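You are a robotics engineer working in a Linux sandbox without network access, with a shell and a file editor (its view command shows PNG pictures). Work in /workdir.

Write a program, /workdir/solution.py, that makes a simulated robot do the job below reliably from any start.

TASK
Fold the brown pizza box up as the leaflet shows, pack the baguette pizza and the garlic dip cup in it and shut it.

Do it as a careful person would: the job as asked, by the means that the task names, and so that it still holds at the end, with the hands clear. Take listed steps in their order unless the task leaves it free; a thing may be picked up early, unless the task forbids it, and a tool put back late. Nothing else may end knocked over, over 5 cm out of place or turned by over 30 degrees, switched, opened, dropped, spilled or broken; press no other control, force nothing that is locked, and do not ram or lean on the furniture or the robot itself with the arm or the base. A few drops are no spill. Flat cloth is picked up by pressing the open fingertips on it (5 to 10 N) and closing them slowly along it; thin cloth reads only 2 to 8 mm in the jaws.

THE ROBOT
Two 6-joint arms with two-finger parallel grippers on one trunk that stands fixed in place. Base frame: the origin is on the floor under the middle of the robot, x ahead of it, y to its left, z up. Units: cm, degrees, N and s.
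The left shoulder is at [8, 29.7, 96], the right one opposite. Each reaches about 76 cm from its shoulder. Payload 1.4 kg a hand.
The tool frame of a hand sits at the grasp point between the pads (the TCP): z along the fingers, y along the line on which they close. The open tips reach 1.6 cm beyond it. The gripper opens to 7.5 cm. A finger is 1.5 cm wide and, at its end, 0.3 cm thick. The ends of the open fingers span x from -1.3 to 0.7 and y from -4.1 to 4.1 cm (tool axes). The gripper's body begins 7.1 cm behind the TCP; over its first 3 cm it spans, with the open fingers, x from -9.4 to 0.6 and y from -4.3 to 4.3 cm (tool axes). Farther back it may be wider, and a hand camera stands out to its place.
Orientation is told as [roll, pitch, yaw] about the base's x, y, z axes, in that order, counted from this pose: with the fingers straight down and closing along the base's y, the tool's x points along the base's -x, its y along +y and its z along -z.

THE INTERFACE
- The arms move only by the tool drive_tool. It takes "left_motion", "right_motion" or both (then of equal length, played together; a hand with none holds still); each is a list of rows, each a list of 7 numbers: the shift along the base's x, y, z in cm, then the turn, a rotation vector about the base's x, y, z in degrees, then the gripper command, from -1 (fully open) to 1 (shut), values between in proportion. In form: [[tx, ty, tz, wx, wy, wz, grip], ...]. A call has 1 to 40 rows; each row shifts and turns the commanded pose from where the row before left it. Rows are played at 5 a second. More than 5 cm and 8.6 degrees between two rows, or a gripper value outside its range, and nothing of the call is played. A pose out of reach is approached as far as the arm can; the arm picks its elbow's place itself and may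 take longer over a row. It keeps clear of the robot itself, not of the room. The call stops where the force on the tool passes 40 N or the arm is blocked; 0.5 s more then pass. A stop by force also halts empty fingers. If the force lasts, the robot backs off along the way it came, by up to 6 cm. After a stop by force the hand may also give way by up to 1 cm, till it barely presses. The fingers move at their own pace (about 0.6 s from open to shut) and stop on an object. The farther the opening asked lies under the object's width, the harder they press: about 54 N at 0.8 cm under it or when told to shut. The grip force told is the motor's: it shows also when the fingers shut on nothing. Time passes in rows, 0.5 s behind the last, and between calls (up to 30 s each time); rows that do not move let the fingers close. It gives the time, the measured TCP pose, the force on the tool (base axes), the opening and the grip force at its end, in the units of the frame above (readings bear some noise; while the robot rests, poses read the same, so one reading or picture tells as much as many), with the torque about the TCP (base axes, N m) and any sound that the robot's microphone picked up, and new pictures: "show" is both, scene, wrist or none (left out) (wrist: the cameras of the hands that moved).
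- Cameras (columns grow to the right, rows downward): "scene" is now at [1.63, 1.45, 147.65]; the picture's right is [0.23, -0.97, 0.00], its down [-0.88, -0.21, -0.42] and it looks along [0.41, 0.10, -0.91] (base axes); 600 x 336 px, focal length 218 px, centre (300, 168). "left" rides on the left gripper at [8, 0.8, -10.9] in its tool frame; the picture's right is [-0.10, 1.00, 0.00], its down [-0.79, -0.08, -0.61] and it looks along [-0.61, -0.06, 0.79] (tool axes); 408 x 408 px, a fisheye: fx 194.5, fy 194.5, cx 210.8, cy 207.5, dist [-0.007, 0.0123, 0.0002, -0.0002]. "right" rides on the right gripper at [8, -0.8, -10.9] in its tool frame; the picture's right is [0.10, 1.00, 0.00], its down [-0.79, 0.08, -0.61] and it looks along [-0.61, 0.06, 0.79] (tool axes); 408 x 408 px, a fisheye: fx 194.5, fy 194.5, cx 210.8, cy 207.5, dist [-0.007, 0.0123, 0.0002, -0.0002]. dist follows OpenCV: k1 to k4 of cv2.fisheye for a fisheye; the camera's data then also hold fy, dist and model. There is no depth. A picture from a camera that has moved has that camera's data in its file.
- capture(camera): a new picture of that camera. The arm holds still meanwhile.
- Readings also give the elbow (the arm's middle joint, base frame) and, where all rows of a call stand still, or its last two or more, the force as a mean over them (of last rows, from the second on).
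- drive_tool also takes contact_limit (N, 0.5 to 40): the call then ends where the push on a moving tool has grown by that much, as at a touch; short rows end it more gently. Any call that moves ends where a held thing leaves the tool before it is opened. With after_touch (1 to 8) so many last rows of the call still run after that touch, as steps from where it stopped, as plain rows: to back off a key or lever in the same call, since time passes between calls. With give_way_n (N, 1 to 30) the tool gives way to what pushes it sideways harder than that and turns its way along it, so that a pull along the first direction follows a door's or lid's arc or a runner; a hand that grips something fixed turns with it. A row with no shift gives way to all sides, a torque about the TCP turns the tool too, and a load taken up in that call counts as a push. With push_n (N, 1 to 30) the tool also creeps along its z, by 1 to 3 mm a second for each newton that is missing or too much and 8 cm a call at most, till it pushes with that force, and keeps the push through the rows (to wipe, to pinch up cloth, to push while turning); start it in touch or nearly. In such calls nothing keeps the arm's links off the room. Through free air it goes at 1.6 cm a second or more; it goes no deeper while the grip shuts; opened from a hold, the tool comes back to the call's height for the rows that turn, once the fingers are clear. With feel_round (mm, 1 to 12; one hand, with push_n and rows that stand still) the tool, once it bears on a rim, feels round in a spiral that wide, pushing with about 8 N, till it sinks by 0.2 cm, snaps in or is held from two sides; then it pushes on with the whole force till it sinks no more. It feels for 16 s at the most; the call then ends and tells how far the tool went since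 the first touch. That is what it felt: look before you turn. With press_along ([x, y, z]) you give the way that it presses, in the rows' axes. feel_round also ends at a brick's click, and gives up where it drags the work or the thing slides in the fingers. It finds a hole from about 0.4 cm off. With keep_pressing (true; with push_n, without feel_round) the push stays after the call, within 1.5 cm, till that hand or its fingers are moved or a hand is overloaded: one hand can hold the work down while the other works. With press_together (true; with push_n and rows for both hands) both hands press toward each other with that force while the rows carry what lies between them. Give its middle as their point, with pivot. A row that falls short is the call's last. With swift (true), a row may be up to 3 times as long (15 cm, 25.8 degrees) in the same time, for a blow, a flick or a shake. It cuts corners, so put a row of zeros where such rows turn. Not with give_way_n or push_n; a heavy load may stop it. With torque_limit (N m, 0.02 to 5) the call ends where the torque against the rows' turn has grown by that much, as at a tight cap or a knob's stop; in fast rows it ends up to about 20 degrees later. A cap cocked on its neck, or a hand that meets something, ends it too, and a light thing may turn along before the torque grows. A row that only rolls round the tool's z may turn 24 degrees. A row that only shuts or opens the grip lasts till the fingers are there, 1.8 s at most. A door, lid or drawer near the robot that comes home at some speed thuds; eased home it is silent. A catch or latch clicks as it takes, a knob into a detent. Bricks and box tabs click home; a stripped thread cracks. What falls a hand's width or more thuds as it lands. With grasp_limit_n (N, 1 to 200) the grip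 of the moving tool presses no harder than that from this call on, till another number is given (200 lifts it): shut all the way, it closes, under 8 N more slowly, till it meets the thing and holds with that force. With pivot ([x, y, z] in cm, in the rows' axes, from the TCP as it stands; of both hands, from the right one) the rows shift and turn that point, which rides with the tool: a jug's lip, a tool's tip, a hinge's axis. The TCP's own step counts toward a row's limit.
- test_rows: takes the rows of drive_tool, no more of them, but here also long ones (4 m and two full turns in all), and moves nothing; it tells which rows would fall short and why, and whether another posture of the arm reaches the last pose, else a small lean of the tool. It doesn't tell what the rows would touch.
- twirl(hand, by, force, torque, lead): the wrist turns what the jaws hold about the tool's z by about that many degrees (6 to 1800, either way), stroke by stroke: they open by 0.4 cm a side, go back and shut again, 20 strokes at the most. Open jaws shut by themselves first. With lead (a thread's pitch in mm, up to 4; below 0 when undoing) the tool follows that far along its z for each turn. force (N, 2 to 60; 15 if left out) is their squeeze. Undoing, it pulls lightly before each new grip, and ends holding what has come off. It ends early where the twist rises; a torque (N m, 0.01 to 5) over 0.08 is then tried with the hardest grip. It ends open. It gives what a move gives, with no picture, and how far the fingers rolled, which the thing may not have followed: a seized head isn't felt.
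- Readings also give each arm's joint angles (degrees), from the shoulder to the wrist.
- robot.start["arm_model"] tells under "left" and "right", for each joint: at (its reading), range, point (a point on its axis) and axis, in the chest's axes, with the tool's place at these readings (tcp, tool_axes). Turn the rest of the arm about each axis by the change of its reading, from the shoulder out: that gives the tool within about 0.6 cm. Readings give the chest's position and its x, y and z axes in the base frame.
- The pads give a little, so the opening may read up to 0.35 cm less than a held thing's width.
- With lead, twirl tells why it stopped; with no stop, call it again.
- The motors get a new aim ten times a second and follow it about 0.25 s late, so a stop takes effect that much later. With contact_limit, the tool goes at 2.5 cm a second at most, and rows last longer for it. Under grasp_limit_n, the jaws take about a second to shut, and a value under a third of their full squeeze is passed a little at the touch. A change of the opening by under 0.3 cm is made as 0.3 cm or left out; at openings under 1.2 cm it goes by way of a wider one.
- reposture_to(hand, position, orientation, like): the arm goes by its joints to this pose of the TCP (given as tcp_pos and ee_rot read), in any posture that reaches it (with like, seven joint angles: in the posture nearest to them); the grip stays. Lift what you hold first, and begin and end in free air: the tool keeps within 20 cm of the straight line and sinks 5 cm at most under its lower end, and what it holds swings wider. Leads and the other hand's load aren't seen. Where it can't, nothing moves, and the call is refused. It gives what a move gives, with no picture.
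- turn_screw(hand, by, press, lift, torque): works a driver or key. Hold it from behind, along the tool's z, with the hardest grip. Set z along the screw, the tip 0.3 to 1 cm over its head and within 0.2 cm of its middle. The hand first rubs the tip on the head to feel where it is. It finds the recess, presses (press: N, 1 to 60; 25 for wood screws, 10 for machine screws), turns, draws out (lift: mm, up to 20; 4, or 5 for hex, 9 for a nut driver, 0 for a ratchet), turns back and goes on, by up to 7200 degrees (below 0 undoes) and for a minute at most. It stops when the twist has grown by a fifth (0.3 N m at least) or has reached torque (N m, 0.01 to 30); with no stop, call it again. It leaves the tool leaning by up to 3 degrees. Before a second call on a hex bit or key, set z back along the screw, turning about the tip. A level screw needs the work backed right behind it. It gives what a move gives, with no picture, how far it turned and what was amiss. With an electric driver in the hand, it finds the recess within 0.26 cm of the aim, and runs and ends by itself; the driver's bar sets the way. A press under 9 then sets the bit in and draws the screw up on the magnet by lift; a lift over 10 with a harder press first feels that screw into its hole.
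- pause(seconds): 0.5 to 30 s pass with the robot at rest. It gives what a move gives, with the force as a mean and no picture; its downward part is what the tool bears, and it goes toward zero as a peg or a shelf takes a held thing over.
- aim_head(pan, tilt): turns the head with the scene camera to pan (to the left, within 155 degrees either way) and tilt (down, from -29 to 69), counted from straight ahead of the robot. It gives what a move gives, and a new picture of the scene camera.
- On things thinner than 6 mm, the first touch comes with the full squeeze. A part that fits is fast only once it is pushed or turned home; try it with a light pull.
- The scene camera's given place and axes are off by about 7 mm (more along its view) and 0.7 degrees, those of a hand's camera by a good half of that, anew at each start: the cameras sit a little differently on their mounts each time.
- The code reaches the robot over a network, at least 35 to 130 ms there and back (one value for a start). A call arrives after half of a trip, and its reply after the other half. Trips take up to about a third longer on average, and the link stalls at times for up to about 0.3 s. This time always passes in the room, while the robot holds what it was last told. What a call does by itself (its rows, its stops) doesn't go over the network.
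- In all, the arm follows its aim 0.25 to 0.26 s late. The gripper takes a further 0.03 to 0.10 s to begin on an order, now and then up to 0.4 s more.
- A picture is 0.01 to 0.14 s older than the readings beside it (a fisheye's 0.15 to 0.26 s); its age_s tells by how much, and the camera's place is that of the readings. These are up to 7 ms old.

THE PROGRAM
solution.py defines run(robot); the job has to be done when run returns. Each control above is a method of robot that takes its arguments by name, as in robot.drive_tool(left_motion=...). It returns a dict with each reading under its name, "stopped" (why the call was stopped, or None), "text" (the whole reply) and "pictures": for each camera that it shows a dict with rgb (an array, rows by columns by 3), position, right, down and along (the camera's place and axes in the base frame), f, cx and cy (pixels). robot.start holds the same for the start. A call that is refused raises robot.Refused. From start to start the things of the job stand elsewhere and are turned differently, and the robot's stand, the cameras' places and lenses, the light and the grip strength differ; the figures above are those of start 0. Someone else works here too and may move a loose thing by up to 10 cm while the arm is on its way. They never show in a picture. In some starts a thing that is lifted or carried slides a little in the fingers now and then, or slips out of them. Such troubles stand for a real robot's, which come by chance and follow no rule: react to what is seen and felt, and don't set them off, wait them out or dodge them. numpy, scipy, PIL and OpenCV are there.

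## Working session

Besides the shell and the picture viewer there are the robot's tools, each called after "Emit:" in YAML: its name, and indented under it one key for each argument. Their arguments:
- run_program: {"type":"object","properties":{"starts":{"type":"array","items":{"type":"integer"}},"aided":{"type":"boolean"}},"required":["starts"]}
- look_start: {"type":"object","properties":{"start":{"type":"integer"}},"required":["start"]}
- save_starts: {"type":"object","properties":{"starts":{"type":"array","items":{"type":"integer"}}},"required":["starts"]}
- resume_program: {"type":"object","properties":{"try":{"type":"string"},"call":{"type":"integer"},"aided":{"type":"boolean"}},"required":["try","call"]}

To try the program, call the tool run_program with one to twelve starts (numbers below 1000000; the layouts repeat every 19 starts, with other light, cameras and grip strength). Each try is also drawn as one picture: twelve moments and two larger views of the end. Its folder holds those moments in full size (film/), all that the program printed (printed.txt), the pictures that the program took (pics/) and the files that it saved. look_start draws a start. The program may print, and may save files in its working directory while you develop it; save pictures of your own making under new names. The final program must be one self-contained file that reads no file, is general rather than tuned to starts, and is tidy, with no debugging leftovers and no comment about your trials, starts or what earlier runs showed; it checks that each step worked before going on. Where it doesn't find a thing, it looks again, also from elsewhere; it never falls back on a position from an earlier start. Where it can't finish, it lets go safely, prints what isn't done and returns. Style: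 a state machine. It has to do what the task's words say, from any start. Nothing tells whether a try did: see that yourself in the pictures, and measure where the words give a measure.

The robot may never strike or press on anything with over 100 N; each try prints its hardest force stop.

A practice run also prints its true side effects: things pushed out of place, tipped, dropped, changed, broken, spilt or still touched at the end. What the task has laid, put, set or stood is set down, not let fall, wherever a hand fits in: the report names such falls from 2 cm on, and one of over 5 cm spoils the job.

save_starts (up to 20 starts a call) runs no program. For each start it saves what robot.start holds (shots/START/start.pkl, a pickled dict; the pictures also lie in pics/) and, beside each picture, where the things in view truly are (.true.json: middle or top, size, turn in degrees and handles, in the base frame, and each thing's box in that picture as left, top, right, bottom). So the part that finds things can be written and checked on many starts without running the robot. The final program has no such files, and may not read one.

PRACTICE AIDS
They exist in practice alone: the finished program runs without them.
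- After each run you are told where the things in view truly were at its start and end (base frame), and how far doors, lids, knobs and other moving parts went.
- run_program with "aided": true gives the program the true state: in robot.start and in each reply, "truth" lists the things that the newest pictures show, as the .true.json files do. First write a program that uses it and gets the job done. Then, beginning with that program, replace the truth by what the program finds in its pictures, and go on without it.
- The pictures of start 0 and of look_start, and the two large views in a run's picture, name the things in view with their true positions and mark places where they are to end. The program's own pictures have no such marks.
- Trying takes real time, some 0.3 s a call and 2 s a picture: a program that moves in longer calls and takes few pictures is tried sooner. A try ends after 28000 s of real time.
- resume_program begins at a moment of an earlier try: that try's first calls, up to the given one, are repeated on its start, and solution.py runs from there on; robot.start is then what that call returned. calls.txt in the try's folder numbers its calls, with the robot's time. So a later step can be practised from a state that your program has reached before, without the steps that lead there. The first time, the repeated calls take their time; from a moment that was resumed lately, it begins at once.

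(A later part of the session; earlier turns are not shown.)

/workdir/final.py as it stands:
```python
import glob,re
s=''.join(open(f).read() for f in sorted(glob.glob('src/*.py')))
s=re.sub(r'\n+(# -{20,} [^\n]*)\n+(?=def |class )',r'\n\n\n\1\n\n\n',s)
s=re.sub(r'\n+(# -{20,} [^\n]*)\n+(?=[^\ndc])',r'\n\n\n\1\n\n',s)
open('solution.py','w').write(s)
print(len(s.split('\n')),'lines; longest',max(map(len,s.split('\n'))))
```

```bash
cd /workdir && cat src/n_folder.py src/p_job.py
```

```text
# ---------------------------------------------------------------- the steps of the folding

ROLLS = (0, -15, 15, -28, 28)


class Folder(Worker):
    """Plans and carries out each kind of fold."""

    def __init__(self, robot):
        super().__init__(robot)
        self.misses = Counter()  # strokes that left their flap as it was
        self.front_raised = False

    def bend_of(self, name):
        return sum(self.scene.angles[panel] for panel in FLAPS[name].panels)

    def plan_stroke(self, name, goal, least):
        flap, bend = FLAPS[name], self.bend_of(name)
        needed = .6 if bend > 65 and goal < 100 else 1
        rolls = ROLLS[:1] if bend < 7.5 and len(flap.panels) == 1 else ROLLS  # only a level tip catches a flat edge
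        strokes = [(Stroke(self.scene.box, flap, bend, goal, along, roll, flip, needed * effort),
                    3 * (1 - effort) + abs(roll) / 70 + abs(along) / 25)
                   for flip in (1, -1) for roll in rolls
                   for along in (0, -flap.spread, flap.spread) for effort in (1, .92)]
        options = [Option(hand, stroke, cost + self.mover.way(hand, stroke.hover().pose) / 150
                          + .4 * self.misses[name, hand, stroke.choices[:3]])
                   for stroke, cost in strokes if self.scene.within_edges(stroke.tip) > 2.2 + 3 * least
                   for hand in HANDS]
        moving = flap.panels + (EARS if name.startswith('side') else ())
        return self.mover.choose(options, self.scene.obstacles(moving), least=least)

    def stroke(self, name, goal):
        """One stroke towards the overbend `goal`; gives the bend that it aimed at."""
        flap, body = FLAPS[name], self.body
        option = self.planned(lambda least: self.plan_stroke(name, goal, least))
        if not self.approach(option):
            return 0
        hand, stroke = option.hand, Stroke(self.scene.box, flap, option.move.bend, goal, *option.move.choices)
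        body.move(hand, stroke.hover(), stroke.landing()[0], speed=2.5)
        down = body.move(hand, *stroke.landing()[1:], speed=.6, wait=1)
        stroke.anchor(body.pose(hand), body.width(hand))
        if down and body.move(hand, *stroke.taking(), speed=.6, wait=4, grasp_limit_n=8):
            if stroke.bend < 30 and body.squeeze(hand) > 4:
                stroke.feel(body.pose(hand), body.width(hand))
            body.move(hand, *stroke.bending(), speed=1.3, spin=3.5, wait=25 if stroke.end > 135 else 3,
                      grasp_limit_n=stroke.squeeze)
        body.move(hand, *stroke.leaving(), wait=1)
        self.sight.box_may_move(.3, 1)
        self.sight.expect(max(stroke.gain() / 2, 5), **{flap.panels[-1]: stroke.bend + .8 * stroke.gain()})
        if name.startswith('side') and stroke.end > 140:  # the floor has bent its ears back
            self.sight.expect(4.5, **dict.fromkeys(ears_of(name), EarSweep.SPLAYED))
        self.inspect(flap.panels[-1], hands=[hand])
        self.misses[name, hand, stroke.choices[:3]] += self.bend_of(name) < stroke.bend + .3 * stroke.gain()
        return stroke.end

    def crease(self, name, wanted, goal):
        """Strokes a flap until it stays bent by `wanted`; `goal` is the overbend that should do it."""
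        for _ in range(14):
            self.inspect(FLAPS[name].panels[-1])
            before = self.bend_of(name)
            if before >= wanted:
                return
            if self.stroke(name, goal) >= goal and self.bend_of(name) > min(before + 2, wanted - 8):
                goal = min(goal + (wanted + 2 - self.bend_of(name)) / .58, 168)
        raise Setback('the %s does not stay bent' % name)

    def straighten(self, side):
        """Brings a side upright again that the work on its ears has pushed out."""
        for least in (84, 81, 79):
            self.inspect(side)
            if self.bend_of(side) < least:
                self.stroke(side, 92)

    # The ears

    def plan_ear(self, ear, end, least):
        scene, hand = self.scene, 'left' if ear[0] == 'b' else 'right'
        side, (away, home) = 'side' + ear[-1], self.own_side(hand)
        out = (1 if ear[-1] == '+' else -1) * scene.box[:3, 0]
        axes = [(R, cost + .3 * (R[:, 2] @ away > -.1))
                for R, cost in free_axes([away, unit(away + out), out, home], (10, 20, 30))]
        room = scene.obstacles((ear, side)), scene.box_balls(set(PANELS) - {side}), least
        starts = [(sweep, cost, sweep.tipping()) for R, cost in axes for sweep in [EarSweep(scene, ear, 85, R, R)]]
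        first = self.mover.choose([Option(hand, sweep, cost + 2 * tipping) for sweep, cost, tipping in starts
                                   if tipping < sweep.MOST_TIPPING], *room)
        if first is None:
            return None
        R0 = first.move.R0
        turns = [np.degrees(Rotation.from_matrix(R @ R0.T).magnitude()) for R, _ in axes]
        whole = self.mover.choose([Option(hand, sweep, cost / 2 + by / 200 + sweep.touch(end)[3] / 3)
                                   for (R, cost), by in zip(axes, turns) if by < 110
                                   for sweep in [EarSweep(scene, ear, end, R0, R)]], *room)
        spots = [(0, v if hand == 'right' else -v, CARD) for v in (4, 7)]
        hold = whole and self.plan_hold(other(hand), spots, -20 * Z, swept(whole), least)
        return hold and (whole, hold)

    def sweep_ear(self, ear, wanted, end):
        scene, body, sight, side = self.scene, self.body, self.sight, 'side' + ear[-1]
        for _ in range(5):
            self.inspect(ear, side, within=3)
            if scene.angles[ear] >= wanted:
                return
            if scene.angles[side] < 72 and max(map(scene.angles.get, ears_of(side))) < 30:
                self.crease(side, 82, 150)
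            elif scene.angles[side] < 72:
                self.straighten(side)
            hand, planned, _ = self.set_up(lambda least: self.plan_ear(ear, end, least))
            sweep = EarSweep(scene, ear, end, planned.R0, planned.R1)
            if body.move(hand, *sweep.starting(), speed=1.2):
                body.move(hand, *sweep.ending(), speed=1.2, wait=10)
            body.move(hand, *sweep.leaving(), wait=1)
            sight.box_may_move(.3, 1.5)
            sight.may_bend(5, **{side: 1})
            sight.expect(28, **{ear: 58})
            self.let_go()
            self.inspect(ear, side, within=3)
            if scene.angles[ear] > 50:
                end = min(end + (wanted + 4 - scene.angles[ear]) / .58, 172)
        raise Setback('an ear does not stay in')

    # The front wall

    def plan_ridge(self, avoid, least, shift=0., force=30.):
        """A press of the left hand on the front wall's top that keeps off the spheres `avoid`."""
        u, v = self.scene.box[:3, :2].T
        options = [Option('left', RidgePress(self.scene.box, R, along, shift, force), 2 * cost + (1 + R[:, 0] @ v))
                   for along in (7, 5) for R, cost in free_axes([v, unit(v + u)], (10, 20, 30)) if R[:, 0] @ v < -.7]
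        return self.mover.choose(options, np.vstack([self.scene.obstacles(FRONT), avoid]), least=least)

    def plan_roll(self, least):
        scene = self.scene
        for u in (-5, -3):
            options = [Option('right', Roll(scene, u, roll), abs(roll + 20) / 70) for roll in (0, -15, -22, -28)]
            roll = self.mover.choose(options, scene.obstacles(FRONT), least=least)
            spots = [(u / 2, v, CARD) for v in (4, 7)]
            hold = roll and self.plan_hold('left', spots, -26 * Z - 4 * scene.box[:3, 1], swept(roll), least)
            if hold and self.plan_ridge(taken_by('right', roll.move.pinching()) + [0, 0, 0, 1.8], least):
                return roll, hold
        return None

    def roll_over(self):
        """Raises the front wall and turns the inner wall down; the right hand is left holding the two together."""
        body = self.body
        hand, roll, _ = self.set_up(self.plan_roll)
        roll.box, self.front_raised = self.scene.box, True
        body.move(hand, roll.hover(), roll.landing()[0])
        body.move(hand, *roll.landing()[1:], speed=.7, wait=2)
        body.move(hand, *roll.raising(), speed=1, spin=3, wait=1)
        over, stalls = roll.over, 0
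        while over < 140 and stalls < 3:
            goals = [roll.turning(o, min(o / 10, 8) + 2.5 * stalls) for o in np.linspace(over, over + 22, 3)[1:]]
            body.move(hand, *goals, speed=.8, spin=3, wait=2, grasp_limit_n=20)
            over, before = roll.turned(body.pose(hand), body.width(hand)), over
            stalls += over < before + 5
        if over > 115:
            self.pinch_wall(hand, roll)
        self.holding[hand] = roll
        self.mover.busy.add(hand)
        self.sight.box_may_move(.4, 1.5)
        if not .5 < body.width(hand) < 1.5:
            self.let_go([hand])
            raise Setback('the inner wall does not roll over')
        self.let_go(['left'])
        self.sight.expect(1.5, **Roll.PINCHED)

    def pinch_wall(self, hand, roll):
        """Shuts the jaws on the two walls: hard if the tabs scrape on the floor, then lightly so that they can sink."""
        body = self.body
        if body.width(hand) > 1.6:
            body.move(hand, roll.straddling(), speed=.6, spin=3, wait=4)
        for squeeze in (14, 22, 30, 36, 42):
            body.move(hand, roll.pinching(), speed=.4, spin=3, wait=6, grasp_limit_n=squeeze)
            if body.width(hand) < 1.15:
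                break
        if body.squeeze(hand) > 17:
            body.move(hand, roll.pinching(opening=1.4), wait=3)
        body.move(hand, roll.pinching(8, Roll.HELD), wait=6, grasp_limit_n=14)

    def press_tabs(self):
        """Presses on the wall's top until both tabs have clicked into their slots."""
        for shift, force in ((0, 25), (0, 31), (.35, 31), (-.35, 31), (0, 34), (.7, 31), (-.7, 31)):
            press = self.body.clicks < 2 and self.plan_ridge(NOTHING, -.5, shift, force)
            if press:
                with suppress(Setback):
                    if self.hold(press):
                        self.body.pause(1 if self.body.clicks > 1 else 6)
                self.let_go(['left'])
        if self.body.clicks < 2:
            raise Setback('the tabs do not click')

    def find_front(self):
        """Measures the front wall after it has been let go unlocked."""
        for name, spread in zip(FRONT, (6, 2, 9, 6, 6)):
            self.sight.may_bend(spread, **{name: 1})
        self.inspect('front', 'inner', within=4)

    # The back wall

    def with_floor_held(self, option, avoid, least):
        """A move of the left hand on the lid, with a hold of the right one on the tray's floor."""
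        if option is None:
            return None
        spots = [(0, -2, CARD), (3, -2, CARD), (0, -4, CARD), (3, -4.5, CARD)]
        hold = self.plan_hold('right', spots, -20 * Z, np.vstack([avoid, swept(option)]), least, (20, 35, 45))
        return hold and (option, hold)

    def plan_lid(self, least):
        scene = self.scene
        obstacles = scene.obstacles(LID)
        push = self.mover.choose([Option('left', LidPush(scene, 130, u, rolls, 1), cost + abs(u) / 20)
                                  for u in (0, 3, -3) for rolls, cost in LidPush.ROLLS], obstacles, least=least)
        move = push
        if push and scene.opened() < LidPush.LOWEST:
            lifts = [Option('left', LidLift(scene, top, roll, flip), abs(roll) / 100 + (80 - top) / 30)
                     for top in (80, 70, 60) for roll in ROLLS for flip in (1, -1)]
            move = self.mover.choose(lifts, obstacles, least=least)
        return move and self.with_floor_held(move, np.vstack([scene.lid_balls(100, 115, 132), swept(push)]), least)

    def lift_lid(self):
        """Bends the back wall and the lid up past upright; they then stay raised at a slant."""
        scene, body, sight = self.scene, self.body, self.sight
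        for attempt in range(6):
            if scene.opened() > 38 and scene.angles['back'] > 23:
                return
            if scene.opened() < LidPush.LOWEST:
                self.crease('flap', 9 + 3 * attempt, 33 + 6 * attempt)  # only so that a fingertip gets under it
            hand, move, _ = self.set_up(self.plan_lid)
            move.box = scene.box
            if isinstance(move, LidLift):
                body.move(hand, move.hover(), move.taking()[0])
                if body.move(hand, *move.taking()[1:], speed=.5, wait=1):
                    body.move(hand, Goal(width=0.), wait=6, grasp_limit_n=20)
                    body.move(hand, *move.lifting(), spin=5, wait=8)
                    body.move(hand, *move.lowering(), spin=5, wait=1)
                body.move(hand, *move.leaving())
                sight.expect(3, back=14, lid=5)
            else:
                body.move(hand, *move.pushing(), spin=5, wait=40)
                body.move(hand, *move.leaving(55), speed=3, wait=1)
                sight.expect(5, back=40, lid=22)
            sight.box_may_move(.3, 1.5)
            sight.may_bend(8, back=1, lid=.2)
            sight.may_bend(3, flap=1)
            self.let_go()
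            self.inspect('back', 'lid', within=3)
        raise Setback('the back wall does not stay up')

    # The wings and the flap

    def plan_fold(self, name, goal, least):
        scene, bend, side = self.scene, self.scene.angles[name], 1 if name[-1] == '+' else -1
        if name == 'flap':
            moves = [(FlapTurn(scene, goal, roll, flip, carry), abs(roll) / 100 + carry / 12)
                     for roll in (*ROLLS, 38, -38) for flip in (1, -1) for carry in (0, 9, 18)]
        else:  # the wrist cannot roll all the way in one grip; for the second one, the hand faces the other way
            grips = ([(side, 105, slants) for slants in ((5, 5), (-18, 5), (-18, 20), (-26, 5))] if bend < 45 else
                     [(-side, goal, slants) for slants in ((22, 22), (22, 14), (35, 14), (10, 22))])
            moves = [(WingTurn(scene, name, flip, bend + lag, end, carry, slants, way_in),
                      lag / 50 + abs(carry) / 60 + np.ptp(slants) / 100)
                     for flip, end, slants in grips for lag in (0, 15, 30, 42) for carry in (0, 15, -15, 30)
                     for way_in in WingTurn.WAYS_IN]
        option = self.mover.choose([Option('left', *move) for move in moves], scene.obstacles(LID), least=least)
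        return self.with_floor_held(option, scene.lid_balls(60, 90), least)

    def close_in(self, hand, move):
        """Takes the open jaws round a panel, and makes up for how far the arm comes to rest off its aim."""
        move.aim_at(self.scene)
        wanted = move.taking()[-1].pose
        arrived = self.body.move(hand, *move.taking(), speed=1.2, spin=4, wait=2)
        for _ in range(2):
            miss = (wanted - self.body.pose(hand))[:3, 3]
            if arrived and .2 < np.linalg.norm(miss) < 1.5:
                move.box = frame(np.eye(3), miss) @ move.box
                arrived = self.body.move(hand, move.taking()[-1], wait=3)
        return arrived

    def fold_in(self, name, wanted, goal, seconds):
        """Bends a wing or the flap of the raised lid until it stays bent by `wanted`.

        An overbend to `goal` that is held for so many `seconds` should do it.
        """
        scene, body, sight = self.scene, self.body, self.sight
        for _ in range(6):
            self.inspect(name, 'back', 'lid')
            before, followed = scene.angles[name], False
            if before >= wanted:
                return
            hand, move, _ = self.set_up(lambda least: self.plan_fold(name, goal, least))
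            if self.close_in(hand, move):
                body.move(hand, Goal(width=0.), wait=6, grasp_limit_n=36)
                if body.move(hand, *move.bending(), speed=1, spin=4, wait=5 * seconds):
                    followed = body.width(hand) < .5
                    body.move(hand, *move.easing(), speed=1, spin=5, wait=1)
                body.move(hand, Goal(width=move.WIDE), wait=3)
            body.move(hand, *move.leaving(), speed=1.5, spin=5, wait=1)
            sight.box_may_move(.3, 1.5)
            sight.may_bend(4, back=1, lid=.2)
            sight.may_bend(7, flap=1)
            sight.expect(max((move.rest - before) / 2, 5), **{name: before + .8 * (move.rest - before)})
            self.let_go()
            self.inspect(name, 'back', 'lid')
            if followed and move.end >= goal and scene.angles[name] > wanted - 8:
                goal = min(goal + (wanted + 2 - scene.angles[name]) / .58, 160)
        raise Setback('the %s does not stay bent' % name)

    # Shutting

    def plan_shut(self, least):
        scene = self.scene
        for u in (3.5, -3.5):
            options = [Option('left', LidShut(scene, u, rolls, 1), cost) for rolls, cost in LidPush.ROLLS]
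            shut = self.mover.choose(options, np.vstack([scene.food_balls(), scene.clutter]), least=least)
            if shut:
                avoid = np.vstack([scene.lid_balls(130, 145, 160), swept(shut)])
                hold = self.plan_hold('right', [shut.move.held_at], -12 * Z, avoid, least, (40, 50, 58), FRONT)
                if hold:
                    return shut, hold
        return None

    def tuck_in(self, hand, shut, seat):
        """Leads the flap in and presses the lid home; it backs out if the flap sticks or the other hand is unseated."""
        body, gone, heights = self.body, [], []
        for goals in (shut.reaching(), shut.bending(), shut.entering()):
            gone += goals
            arrived = body.move(hand, *goals, speed=1, spin=4, wait=2, grasp_limit_n=12)
            if not arrived or apart(seat, body.pose('right'))[0] > 1.1:
                break
            heights.append(body.pose(hand)[2, 3] - goals[-1].pose[2, 3])
        if len(heights) < 3 or heights[2] > heights[1] + 1.:
            body.move(hand, *gone[::-1], speed=1, spin=4)
            return
        self.let_go()
        body.move(hand, *shut.closing(), speed=.6, spin=4, wait=45)
        body.move(hand, shut.pressing(0), shut.pressing(0, 1.5), speed=.4)

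    def shut_lid(self):
        """Pushes the lid ajar and, if the box has stayed in its place under that, shuts it."""
        body, sight = self.body, self.sight
        hand, shut, _ = self.set_up(self.plan_shut)
        self.reseat('right')
        shut.box, seat = self.scene.box, body.pose('right')
        body.move(hand, *shut.pushing(), spin=5, wait=3)
        sight.expect(3, back=90, lid=shut.end - 90)
        if any(sight.confirms(camera, .55) for camera in ('scene', *HANDS)):
            self.tuck_in(hand, shut, seat)
        body.move(hand, *shut.leaving(78), speed=3, wait=1)
        sight.expect(1, **shut.SPRUNG)  # the hands must get clear even if the lid has followed them up
        self.withdraw()
        sight.expect(1.2, **shut.HOME)

    # Packing

    def spine_in_box(self, name):
        return Layout.spine(name, inverse(self.scene.box) @ self.scene.food[name])

    def inside(self, name):
        """Tells whether the food lies on the box's floor, clear of the walls."""
        return abs(self.spine_in_box(name) - [0, .2]).max() + FOOD[name].width / 2 < 8.3

    def berths(self, name):
        """Places in the box for a food, each with its cost. The baguette has most room aslant, off the middle."""
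        if name == 'baguette':
            spots = [(*(side * np.clip(room, 0, 3) * [1 if yaw > 90 else -1, 1]), yaw, .8 * max(-room.min(), 0))
                     for yaw in (0, 22, 45, 68, 90, 112, 135, 158) for side in (1, -1)
                     for room in [4.4 - 4.9 * abs(np.array([cos(yaw), sin(yaw)]))]]
        else:
            taken = self.spine_in_box('baguette')
            spots = [(u, v, 0, max(7.8 - room, 0) / 3 + np.hypot(u, v) / 20)
                     for u in np.linspace(-4.3, 4.3, 5) for v in np.linspace(-4.3, 4.3, 5)
                     for room in [cdist([(u, v + .4)], taken).min()] if room > 6.1]
        return [(self.scene.box @ frame(turn(Z, yaw), [u, v + .4, CARD]), cost)
                for u, v, yaw, cost in sorted(spots, key=lambda spot: spot[3])]


# ---------------------------------------------------------------- the job

# The box's x, y and yaw for which the arms best reach the tray and the lid
TRAY_STATION, LID_STATION = (40., 15., 2.), (42., 11., 5.)
STEPS = ('survey', 'make_room', 'raise_sides', 'fold_ears', 'roll_front', 'raise_back', 'fold_lid', 'pack', 'shut')
SIDE_RESTS = [{side: angle} for side in ('side+', 'side-') for angle in (20, 42, 64)]
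FRONT_RESTS = [dict(zip(FRONT, angles)) for angles in ((52, 55, 42), (52, 53, 64), (90, 74, 106), (22, 22, 12))]
LID_RESTS = [dict(zip(LID, angles))
             for angles in ((10, 12), (34, 13), (43, 25), (45, 48), (58, 58), (82, 56), (88, 75), (40, 120))]
SHUT = 172.  # a lid that rests this far down has its flap behind the front wall
MOST_SETBACKS = 7  # in one step


class Job(Folder):
    """The state machine. Each state does what is still missing of its step, checks it, and names the next state."""

    def work(self, state=STEPS[0]):
        setbacks = Counter()
        while state != 'done':
            if state in STEPS:
                self.step = state
            try:
                state = getattr(self, state)()
            except (Setback, self.body.robot.Refused) as trouble:
                print('%s: %s' % (self.step, trouble))
                setbacks[self.step] += 1
                if setbacks[self.step] > MOST_SETBACKS:
                    break
                state = 'recover'
        self.withdraw()
        if state == 'done':
            print('The box is folded, packed and shut.')
        else:
            print('Not done: ' + ', '.join(STEPS[STEPS.index(self.step):]))

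    def find_box(self):
        """Clears the view and finds the box, whose loose folds may have sprung elsewhere, and the food."""
        self.withdraw()
        self.sight.box_may_move(1, 3)
        guesses = {'fold_ears': SIDE_RESTS, 'roll_front': FRONT_RESTS * self.front_raised, 'raise_back': LID_RESTS[:4],
                   'fold_lid': LID_RESTS[:4], 'pack': LID_RESTS,
                   'shut': [{**rest, 'flap': 66} for rest in LID_RESTS] + [LidShut.HOME]}.get(self.step, ())
        for pan, tilt in HEAD_VIEWS:
            self.body.aim_head(pan, tilt)
            shot = self.sight.shoot('scene')
            if self.sight.reconsider(shot, guesses):
                self.spot_food(shot)
                return shot
        raise Setback('the box is not in sight')

    def recover(self):
        self.find_box()
        return self.step

    def survey(self):
        map_bench(self.sight, self.find_box())
        fallbacks = [(slanted(azimuth, slant), .2 + slant / 200) for azimuth in (-40, 0, 40) for slant in (20, 40)]
        for hand, v in zip(HANDS, (10, -2)):
            for azimuth, slant, yaw in ((0, 10, 0), (45, 25, 50), (-45, 25, -50), (180, 15, 0)):
                sights = [(slanted(azimuth, slant), 0), *fallbacks]
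                if self.view([hand], place(self.scene.box, [0, v, 0]), 28, sights, (yaw - 25, yaw, yaw + 25)):
                    self.look(hand)
            self.mover.park(hand)
        for name in FOOD:
            if name not in self.scene.food:  # the map would take it for clutter
                self.search(name)
                self.withdraw()
        shot = self.look('scene')
        if shot is None:
            raise Setback('the box is not in sight')
        self.spot_food(shot)
        map_bench(self.sight, shot)
        return 'make_room'

    def make_room(self):
        if not self.slide_near(TRAY_STATION):
            raise Setback('there is no room to work in')
        return 'raise_sides'

    def raise_sides(self):
        for name in ('side+', 'side-'):
            self.crease(name, 84.5, 152)
        return 'fold_ears'

    def fold_ears(self):
        for ear in EARS:
            self.sweep_ear(ear, *((70, 143) if ear[0] == 'f' else (76, 150)))
        for name in ('side+', 'side-'):
            self.straighten(name)
        for ear in EARS:  # one that was only wedged against the floor may have come free
            self.sight.may_bend(14, **{ear: 1})
        self.inspect(*EARS, within=3.5)
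        if min(map(self.scene.angles.get, EARS)) < 64:
            raise Setback('an ear has sprung back')
        return 'roll_front'

    def roll_front(self):
        if self.front_raised:
            self.find_front()
        if self.scene.angles['front'] < Roll.RAISED:
            self.crease('inner', 13, 60)
        self.roll_over()
        self.press_tabs()
        self.withdraw()
        self.sight.lock(**Roll.LOCKED)
        return 'raise_back'

    def raise_back(self):
        if self.scene.opened() < LidPush.LOWEST:
            self.slide_near(LID_STATION)
        self.lift_lid()
        return 'fold_lid'

    def fold_lid(self):
        for name in ('wing+', 'wing-'):
            self.fold_in(name, 84, 154, 7)
        self.fold_in('flap', 60, 122, 1)
        self.planned(self.plan_shut)  # the box is best moved while it is empty
        return 'pack'

    def pack(self):
        for _ in range(7):
            self.find_box()
            for name in FOOD:
                self.find_closely(name)
                if not self.inside(name):
                    self.scene.packed.discard(name)
                    self.bring(name, self.berths(name))
                    break
                self.scene.packed.add(name)
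            else:
                return 'shut'
        raise Setback('the food does not lie well in the box')

    def shut(self):
        for _ in range(4):
            self.sight.may_bend(5, lid=1)
            self.inspect('lid', 'back', within=2)
            if self.scene.opened() < SHUT:
                self.shut_lid()
            else:
                self.withdraw()
                if self.sight.confirms('scene', .86):
                    return 'done'
            self.find_box()
        raise Setback('the lid does not stay shut')


def run(robot):
    Job(robot).work()
```

```bash
cd /workdir && sed -i 's/heights\[2\] > heights\[1\] + 1\.:/heights[2] > heights[1] + 1.15:/' src/n_folder.py && grep -n "heights\[2\]" src/n_folder.py && cat M && timeout 560 ./M done 2>&1 | tail -20; python3 final.py; python3 unused.py solution.py; cp solution.py old/solution_123.py; rm -r old/src_123; cp -r src old/src_123
```

```text
331:        if len(heights) < 3 or heights[2] > heights[1] + 1.15:
#!/bin/sh
export OMP_NUM_THREADS=1 OPENBLAS_NUM_THREADS=1
python3 mock.py $1 0 2 4 6 8 10 12 14 16 18 > /tmp/m0 2>&1 & python3 mock.py $1 1 3 5 7 9 11 13 15 17 > /tmp/m1 2>&1; wait; cat /tmp/m0 /tmp/m1 | cut -c1-260
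0: edge 24.0 -17.5 | slide>40 15 2 | bag 42 -3 174 (271)>56 -7 -150 | roll -5 -15 | slide>42 11 6 | bag 56 -7 -150 (16)>41 12 -128 | cup 61 14 0 (1)>47 8 7 [321 calls 1195s cpu 21s]
2: edge 19.5 -18.5 | slide>40 15 2 | bag 30 -2 141 (2)>28 -10 120 | slide>40 17 2 | roll -5 -15 | slide>42 11 6 | bag 28 -10 120 (16)>43 12 142 | cup 58 -12 0 (1)>38 7 7 [328 calls 1244s cpu 22s]
4: edge 24.0 -12.5 | slide>40 15 2 | bag 40 -2 18 (13)>56 -9 0 | slide>40 19 -2 | slide>39 21 6 | roll -5 -15 | slide>42 11 6 | bag 56 -9 0 (16)>41 12 48 | cup 59 -0 0 (1)>46 7 3 [332 calls 1238s cpu 27s]
6: edge 25.0 -17.0 | slide>40 17 2 | bag 37 -10 50 (3)>54 -6 60 | slide>41 19 -2 | roll -5 -15 | slide>42 11 6 | bag 54 -6 60 (16)>40 11 77 | cup 61 -10 0 (3)>47 8 -21 [326 calls 1222s cpu 23s]
8: edge 24.0 -31.0 | slide>40 15 2 | slide>40 13 2 | roll -5 -15 | slide>42 11 6 | slide>44 7 10 | slide>44 9 10 | bag 55 -25 12 (16)>44 7 29 | cup 60 -8 0 (3)>39 13 7 [329 calls 1242s cpu 23s]
10: edge 20.0 -25.0 | slide>40 15 2 | slide>41 17 6 | roll -5 -22 | slide>42 11 6 | bag 29 -17 166 (16)>39 11 117 | cup 46 -22 0 (3)>46 16 5 [316 calls 1190s cpu 20s]
12: edge 35.0 -16.5 | slide>45 15 2 | bag 47 -7 20 (40)>61 -8 30 | roll -5 -22 | slide>45 11 2 | slide>46 9 6 | slide>46 11 6 | bag 61 -8 30 (16)>45 12 48 | cup 66 3 0 (1)>50 7 -27 [336 calls 1288s cpu 24s]
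14: edge 29.5 -26.5 | slide>40 17 2 | slide>40 15 -2 | slide>41 17 -2 | roll -5 -15 | slide>42 11 6 | slide>42 7 10 | slide>43 7 6 | bag 43 -18 150 (16)>42 6 138 | cup 60 -13 0 (1)>47 12 3 [332 calls 1229s cpu 30s]
16: edge 20.0 -17.0 | slide>40 15 2 | cup 53 -1 0 (29)>30 -11 0 | bag 49 -10 20 (179)>56 -8 30 | slide>40 13 2 | roll -5 -15 | slide>42 11 6 | bag 56 -8 30 (16)>41 12 52 | cup 30 -11 0 (1)>47 8 7 [335 calls 1255s cpu 24s]
18: edge 34.5 -22.5 | slide>44 17 2 | slide>46 17 2 | slide>46 17 -2 | roll -5 -22 | slide>44 11 2 | bag 60 -16 26 (16)>43 12 50 | cup 42 -15 0 (1)>49 8 5 [329 calls 1264s cpu 24s]
1: edge 31.5 -21.0 | slide>41 15 2 | bag 42 -14 46 (100)>42 -18 0 | slide>43 15 6 | roll -5 -22 | slide>42 11 6 | bag 42 -18 0 (16)>42 9 27 | cup 69 -14 0 (3)>37 15 5 [324 calls 1188s cpu 21s]
3: edge 20.0 -22.5 | slide>40 17 2 | roll -5 -15 | slide>42 11 6 | bag 30 -16 4 (16)>41 12 52 | cup 62 -15 0 (1)>47 8 7 [315 calls 1206s cpu 19s]
5: edge 30.5 -18.0 | slide>40 15 2 | bag 44 -9 141 (18)>56 -13 180 | slide>42 17 2 | roll -5 -15 | slide>42 11 6 | bag 56 -13 180 (16)>41 12 -126 | cup 65 -6 0 (1)>47 8 39 [327 calls 1221s cpu 22s]
7: edge 19.0 -16.5 | slide>40 17 2 | bag 38 -2 4 (107)>28 -8 -60 | slide>40 19 2 | roll -5 -15 | slide>42 11 6 | bag 28 -8 -60 (16)>43 12 -38 | cup 39 -14 0 (1)>38 7 7 [330 calls 1261s cpu 23s]
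9: edge 24.0 -22.0 | slide>40 15 2 | bag 39 -13 162 (58)>38 -17 180 | roll -5 -15 | slide>42 11 6 | bag 38 -17 180 (16)>42 9 -151 | cup 61 -10 0 (3)>37 15 7 [319 calls 1180s cpu 20s]
11: edge 24.0 -22.5 | slide>40 15 2 | bag 39 -14 106 (360)>38 -18 180 | roll -5 -15 | slide>42 11 6 | bag 38 -18 180 (16)>42 9 -151 | cup 64 -0 0 (3)>37 15 -23 [318 calls 1180s cpu 21s]
13: edge 31.0 -22.5 | slide>41 15 2 | bag 40 -16 110 (72)>42 -18 180 | slide>42 17 6 | roll -5 -22 | slide>42 11 6 | bag 42 -18 180 (16)>42 9 -155 | cup 64 -11 0 (3)>37 15 3 [326 calls 1185s cpu 21s]
15: edge 23.0 -17.0 | slide>39 15 2 | bag 29 -8 39 (21)>56 -12 0 | cup 46 -5 0 (18)>28 -10 0 | slide>37 15 2 | slide>38 19 10 | roll -5 -15 | slide>42 11 6 | bag 56 -12 0 (16)>41 10 -42 | cup 28 -10 0 (1)>46 16 3 [344 calls 1291s cpu 38s]
17: edge 23.0 -23.0 | slide>40 15 2 | bag 34 -10 176 (74)>34 -18 180 | slide>38 15 2 | slide>37 13 2 | slide>37 13 6 | slide>38 17 6 | slide>39 15 6 | roll -3 -22 | slide>42 11 6 | bag 34 -18 180 (16)>42 9 -155 | cup 60 -12 0 (3)>37 15 -27 [353 calls 1339s cpu
2848 lines; longest 120
unused def run 2846
80 2 1  the arms | SHOULDER = {'left': 
322 2 1  the box and the bench | CARD = .3
477 2 2  pictures | def blur(image, sigm
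868 2 2  finding the food, the table's edges and the clutter | class TopView:
994 2 2  moving about | class Setback(Except
1186 2 2  holding and sliding the box | def tip_goal(R, tip,
1263 2 1  creasing a flap that lies on the table | Flap = namedtuple('F
1378 2 2  the ears | def free_axes(toward
1444 2 2  the front wall | class Roll:
1548 2 1  the lid | LID_LENGTH = 18.13
1792 2 2  carrying the food | def grasps(name):
1846 2 2  sharing out the table | class Layout:
1963 2 2  working by sight | def slanted(azimuth,
2324 2 1  the steps of the folding | ROLLS = (0, -15, 15,
2698 2 1  the job | # The box's x, y and
```

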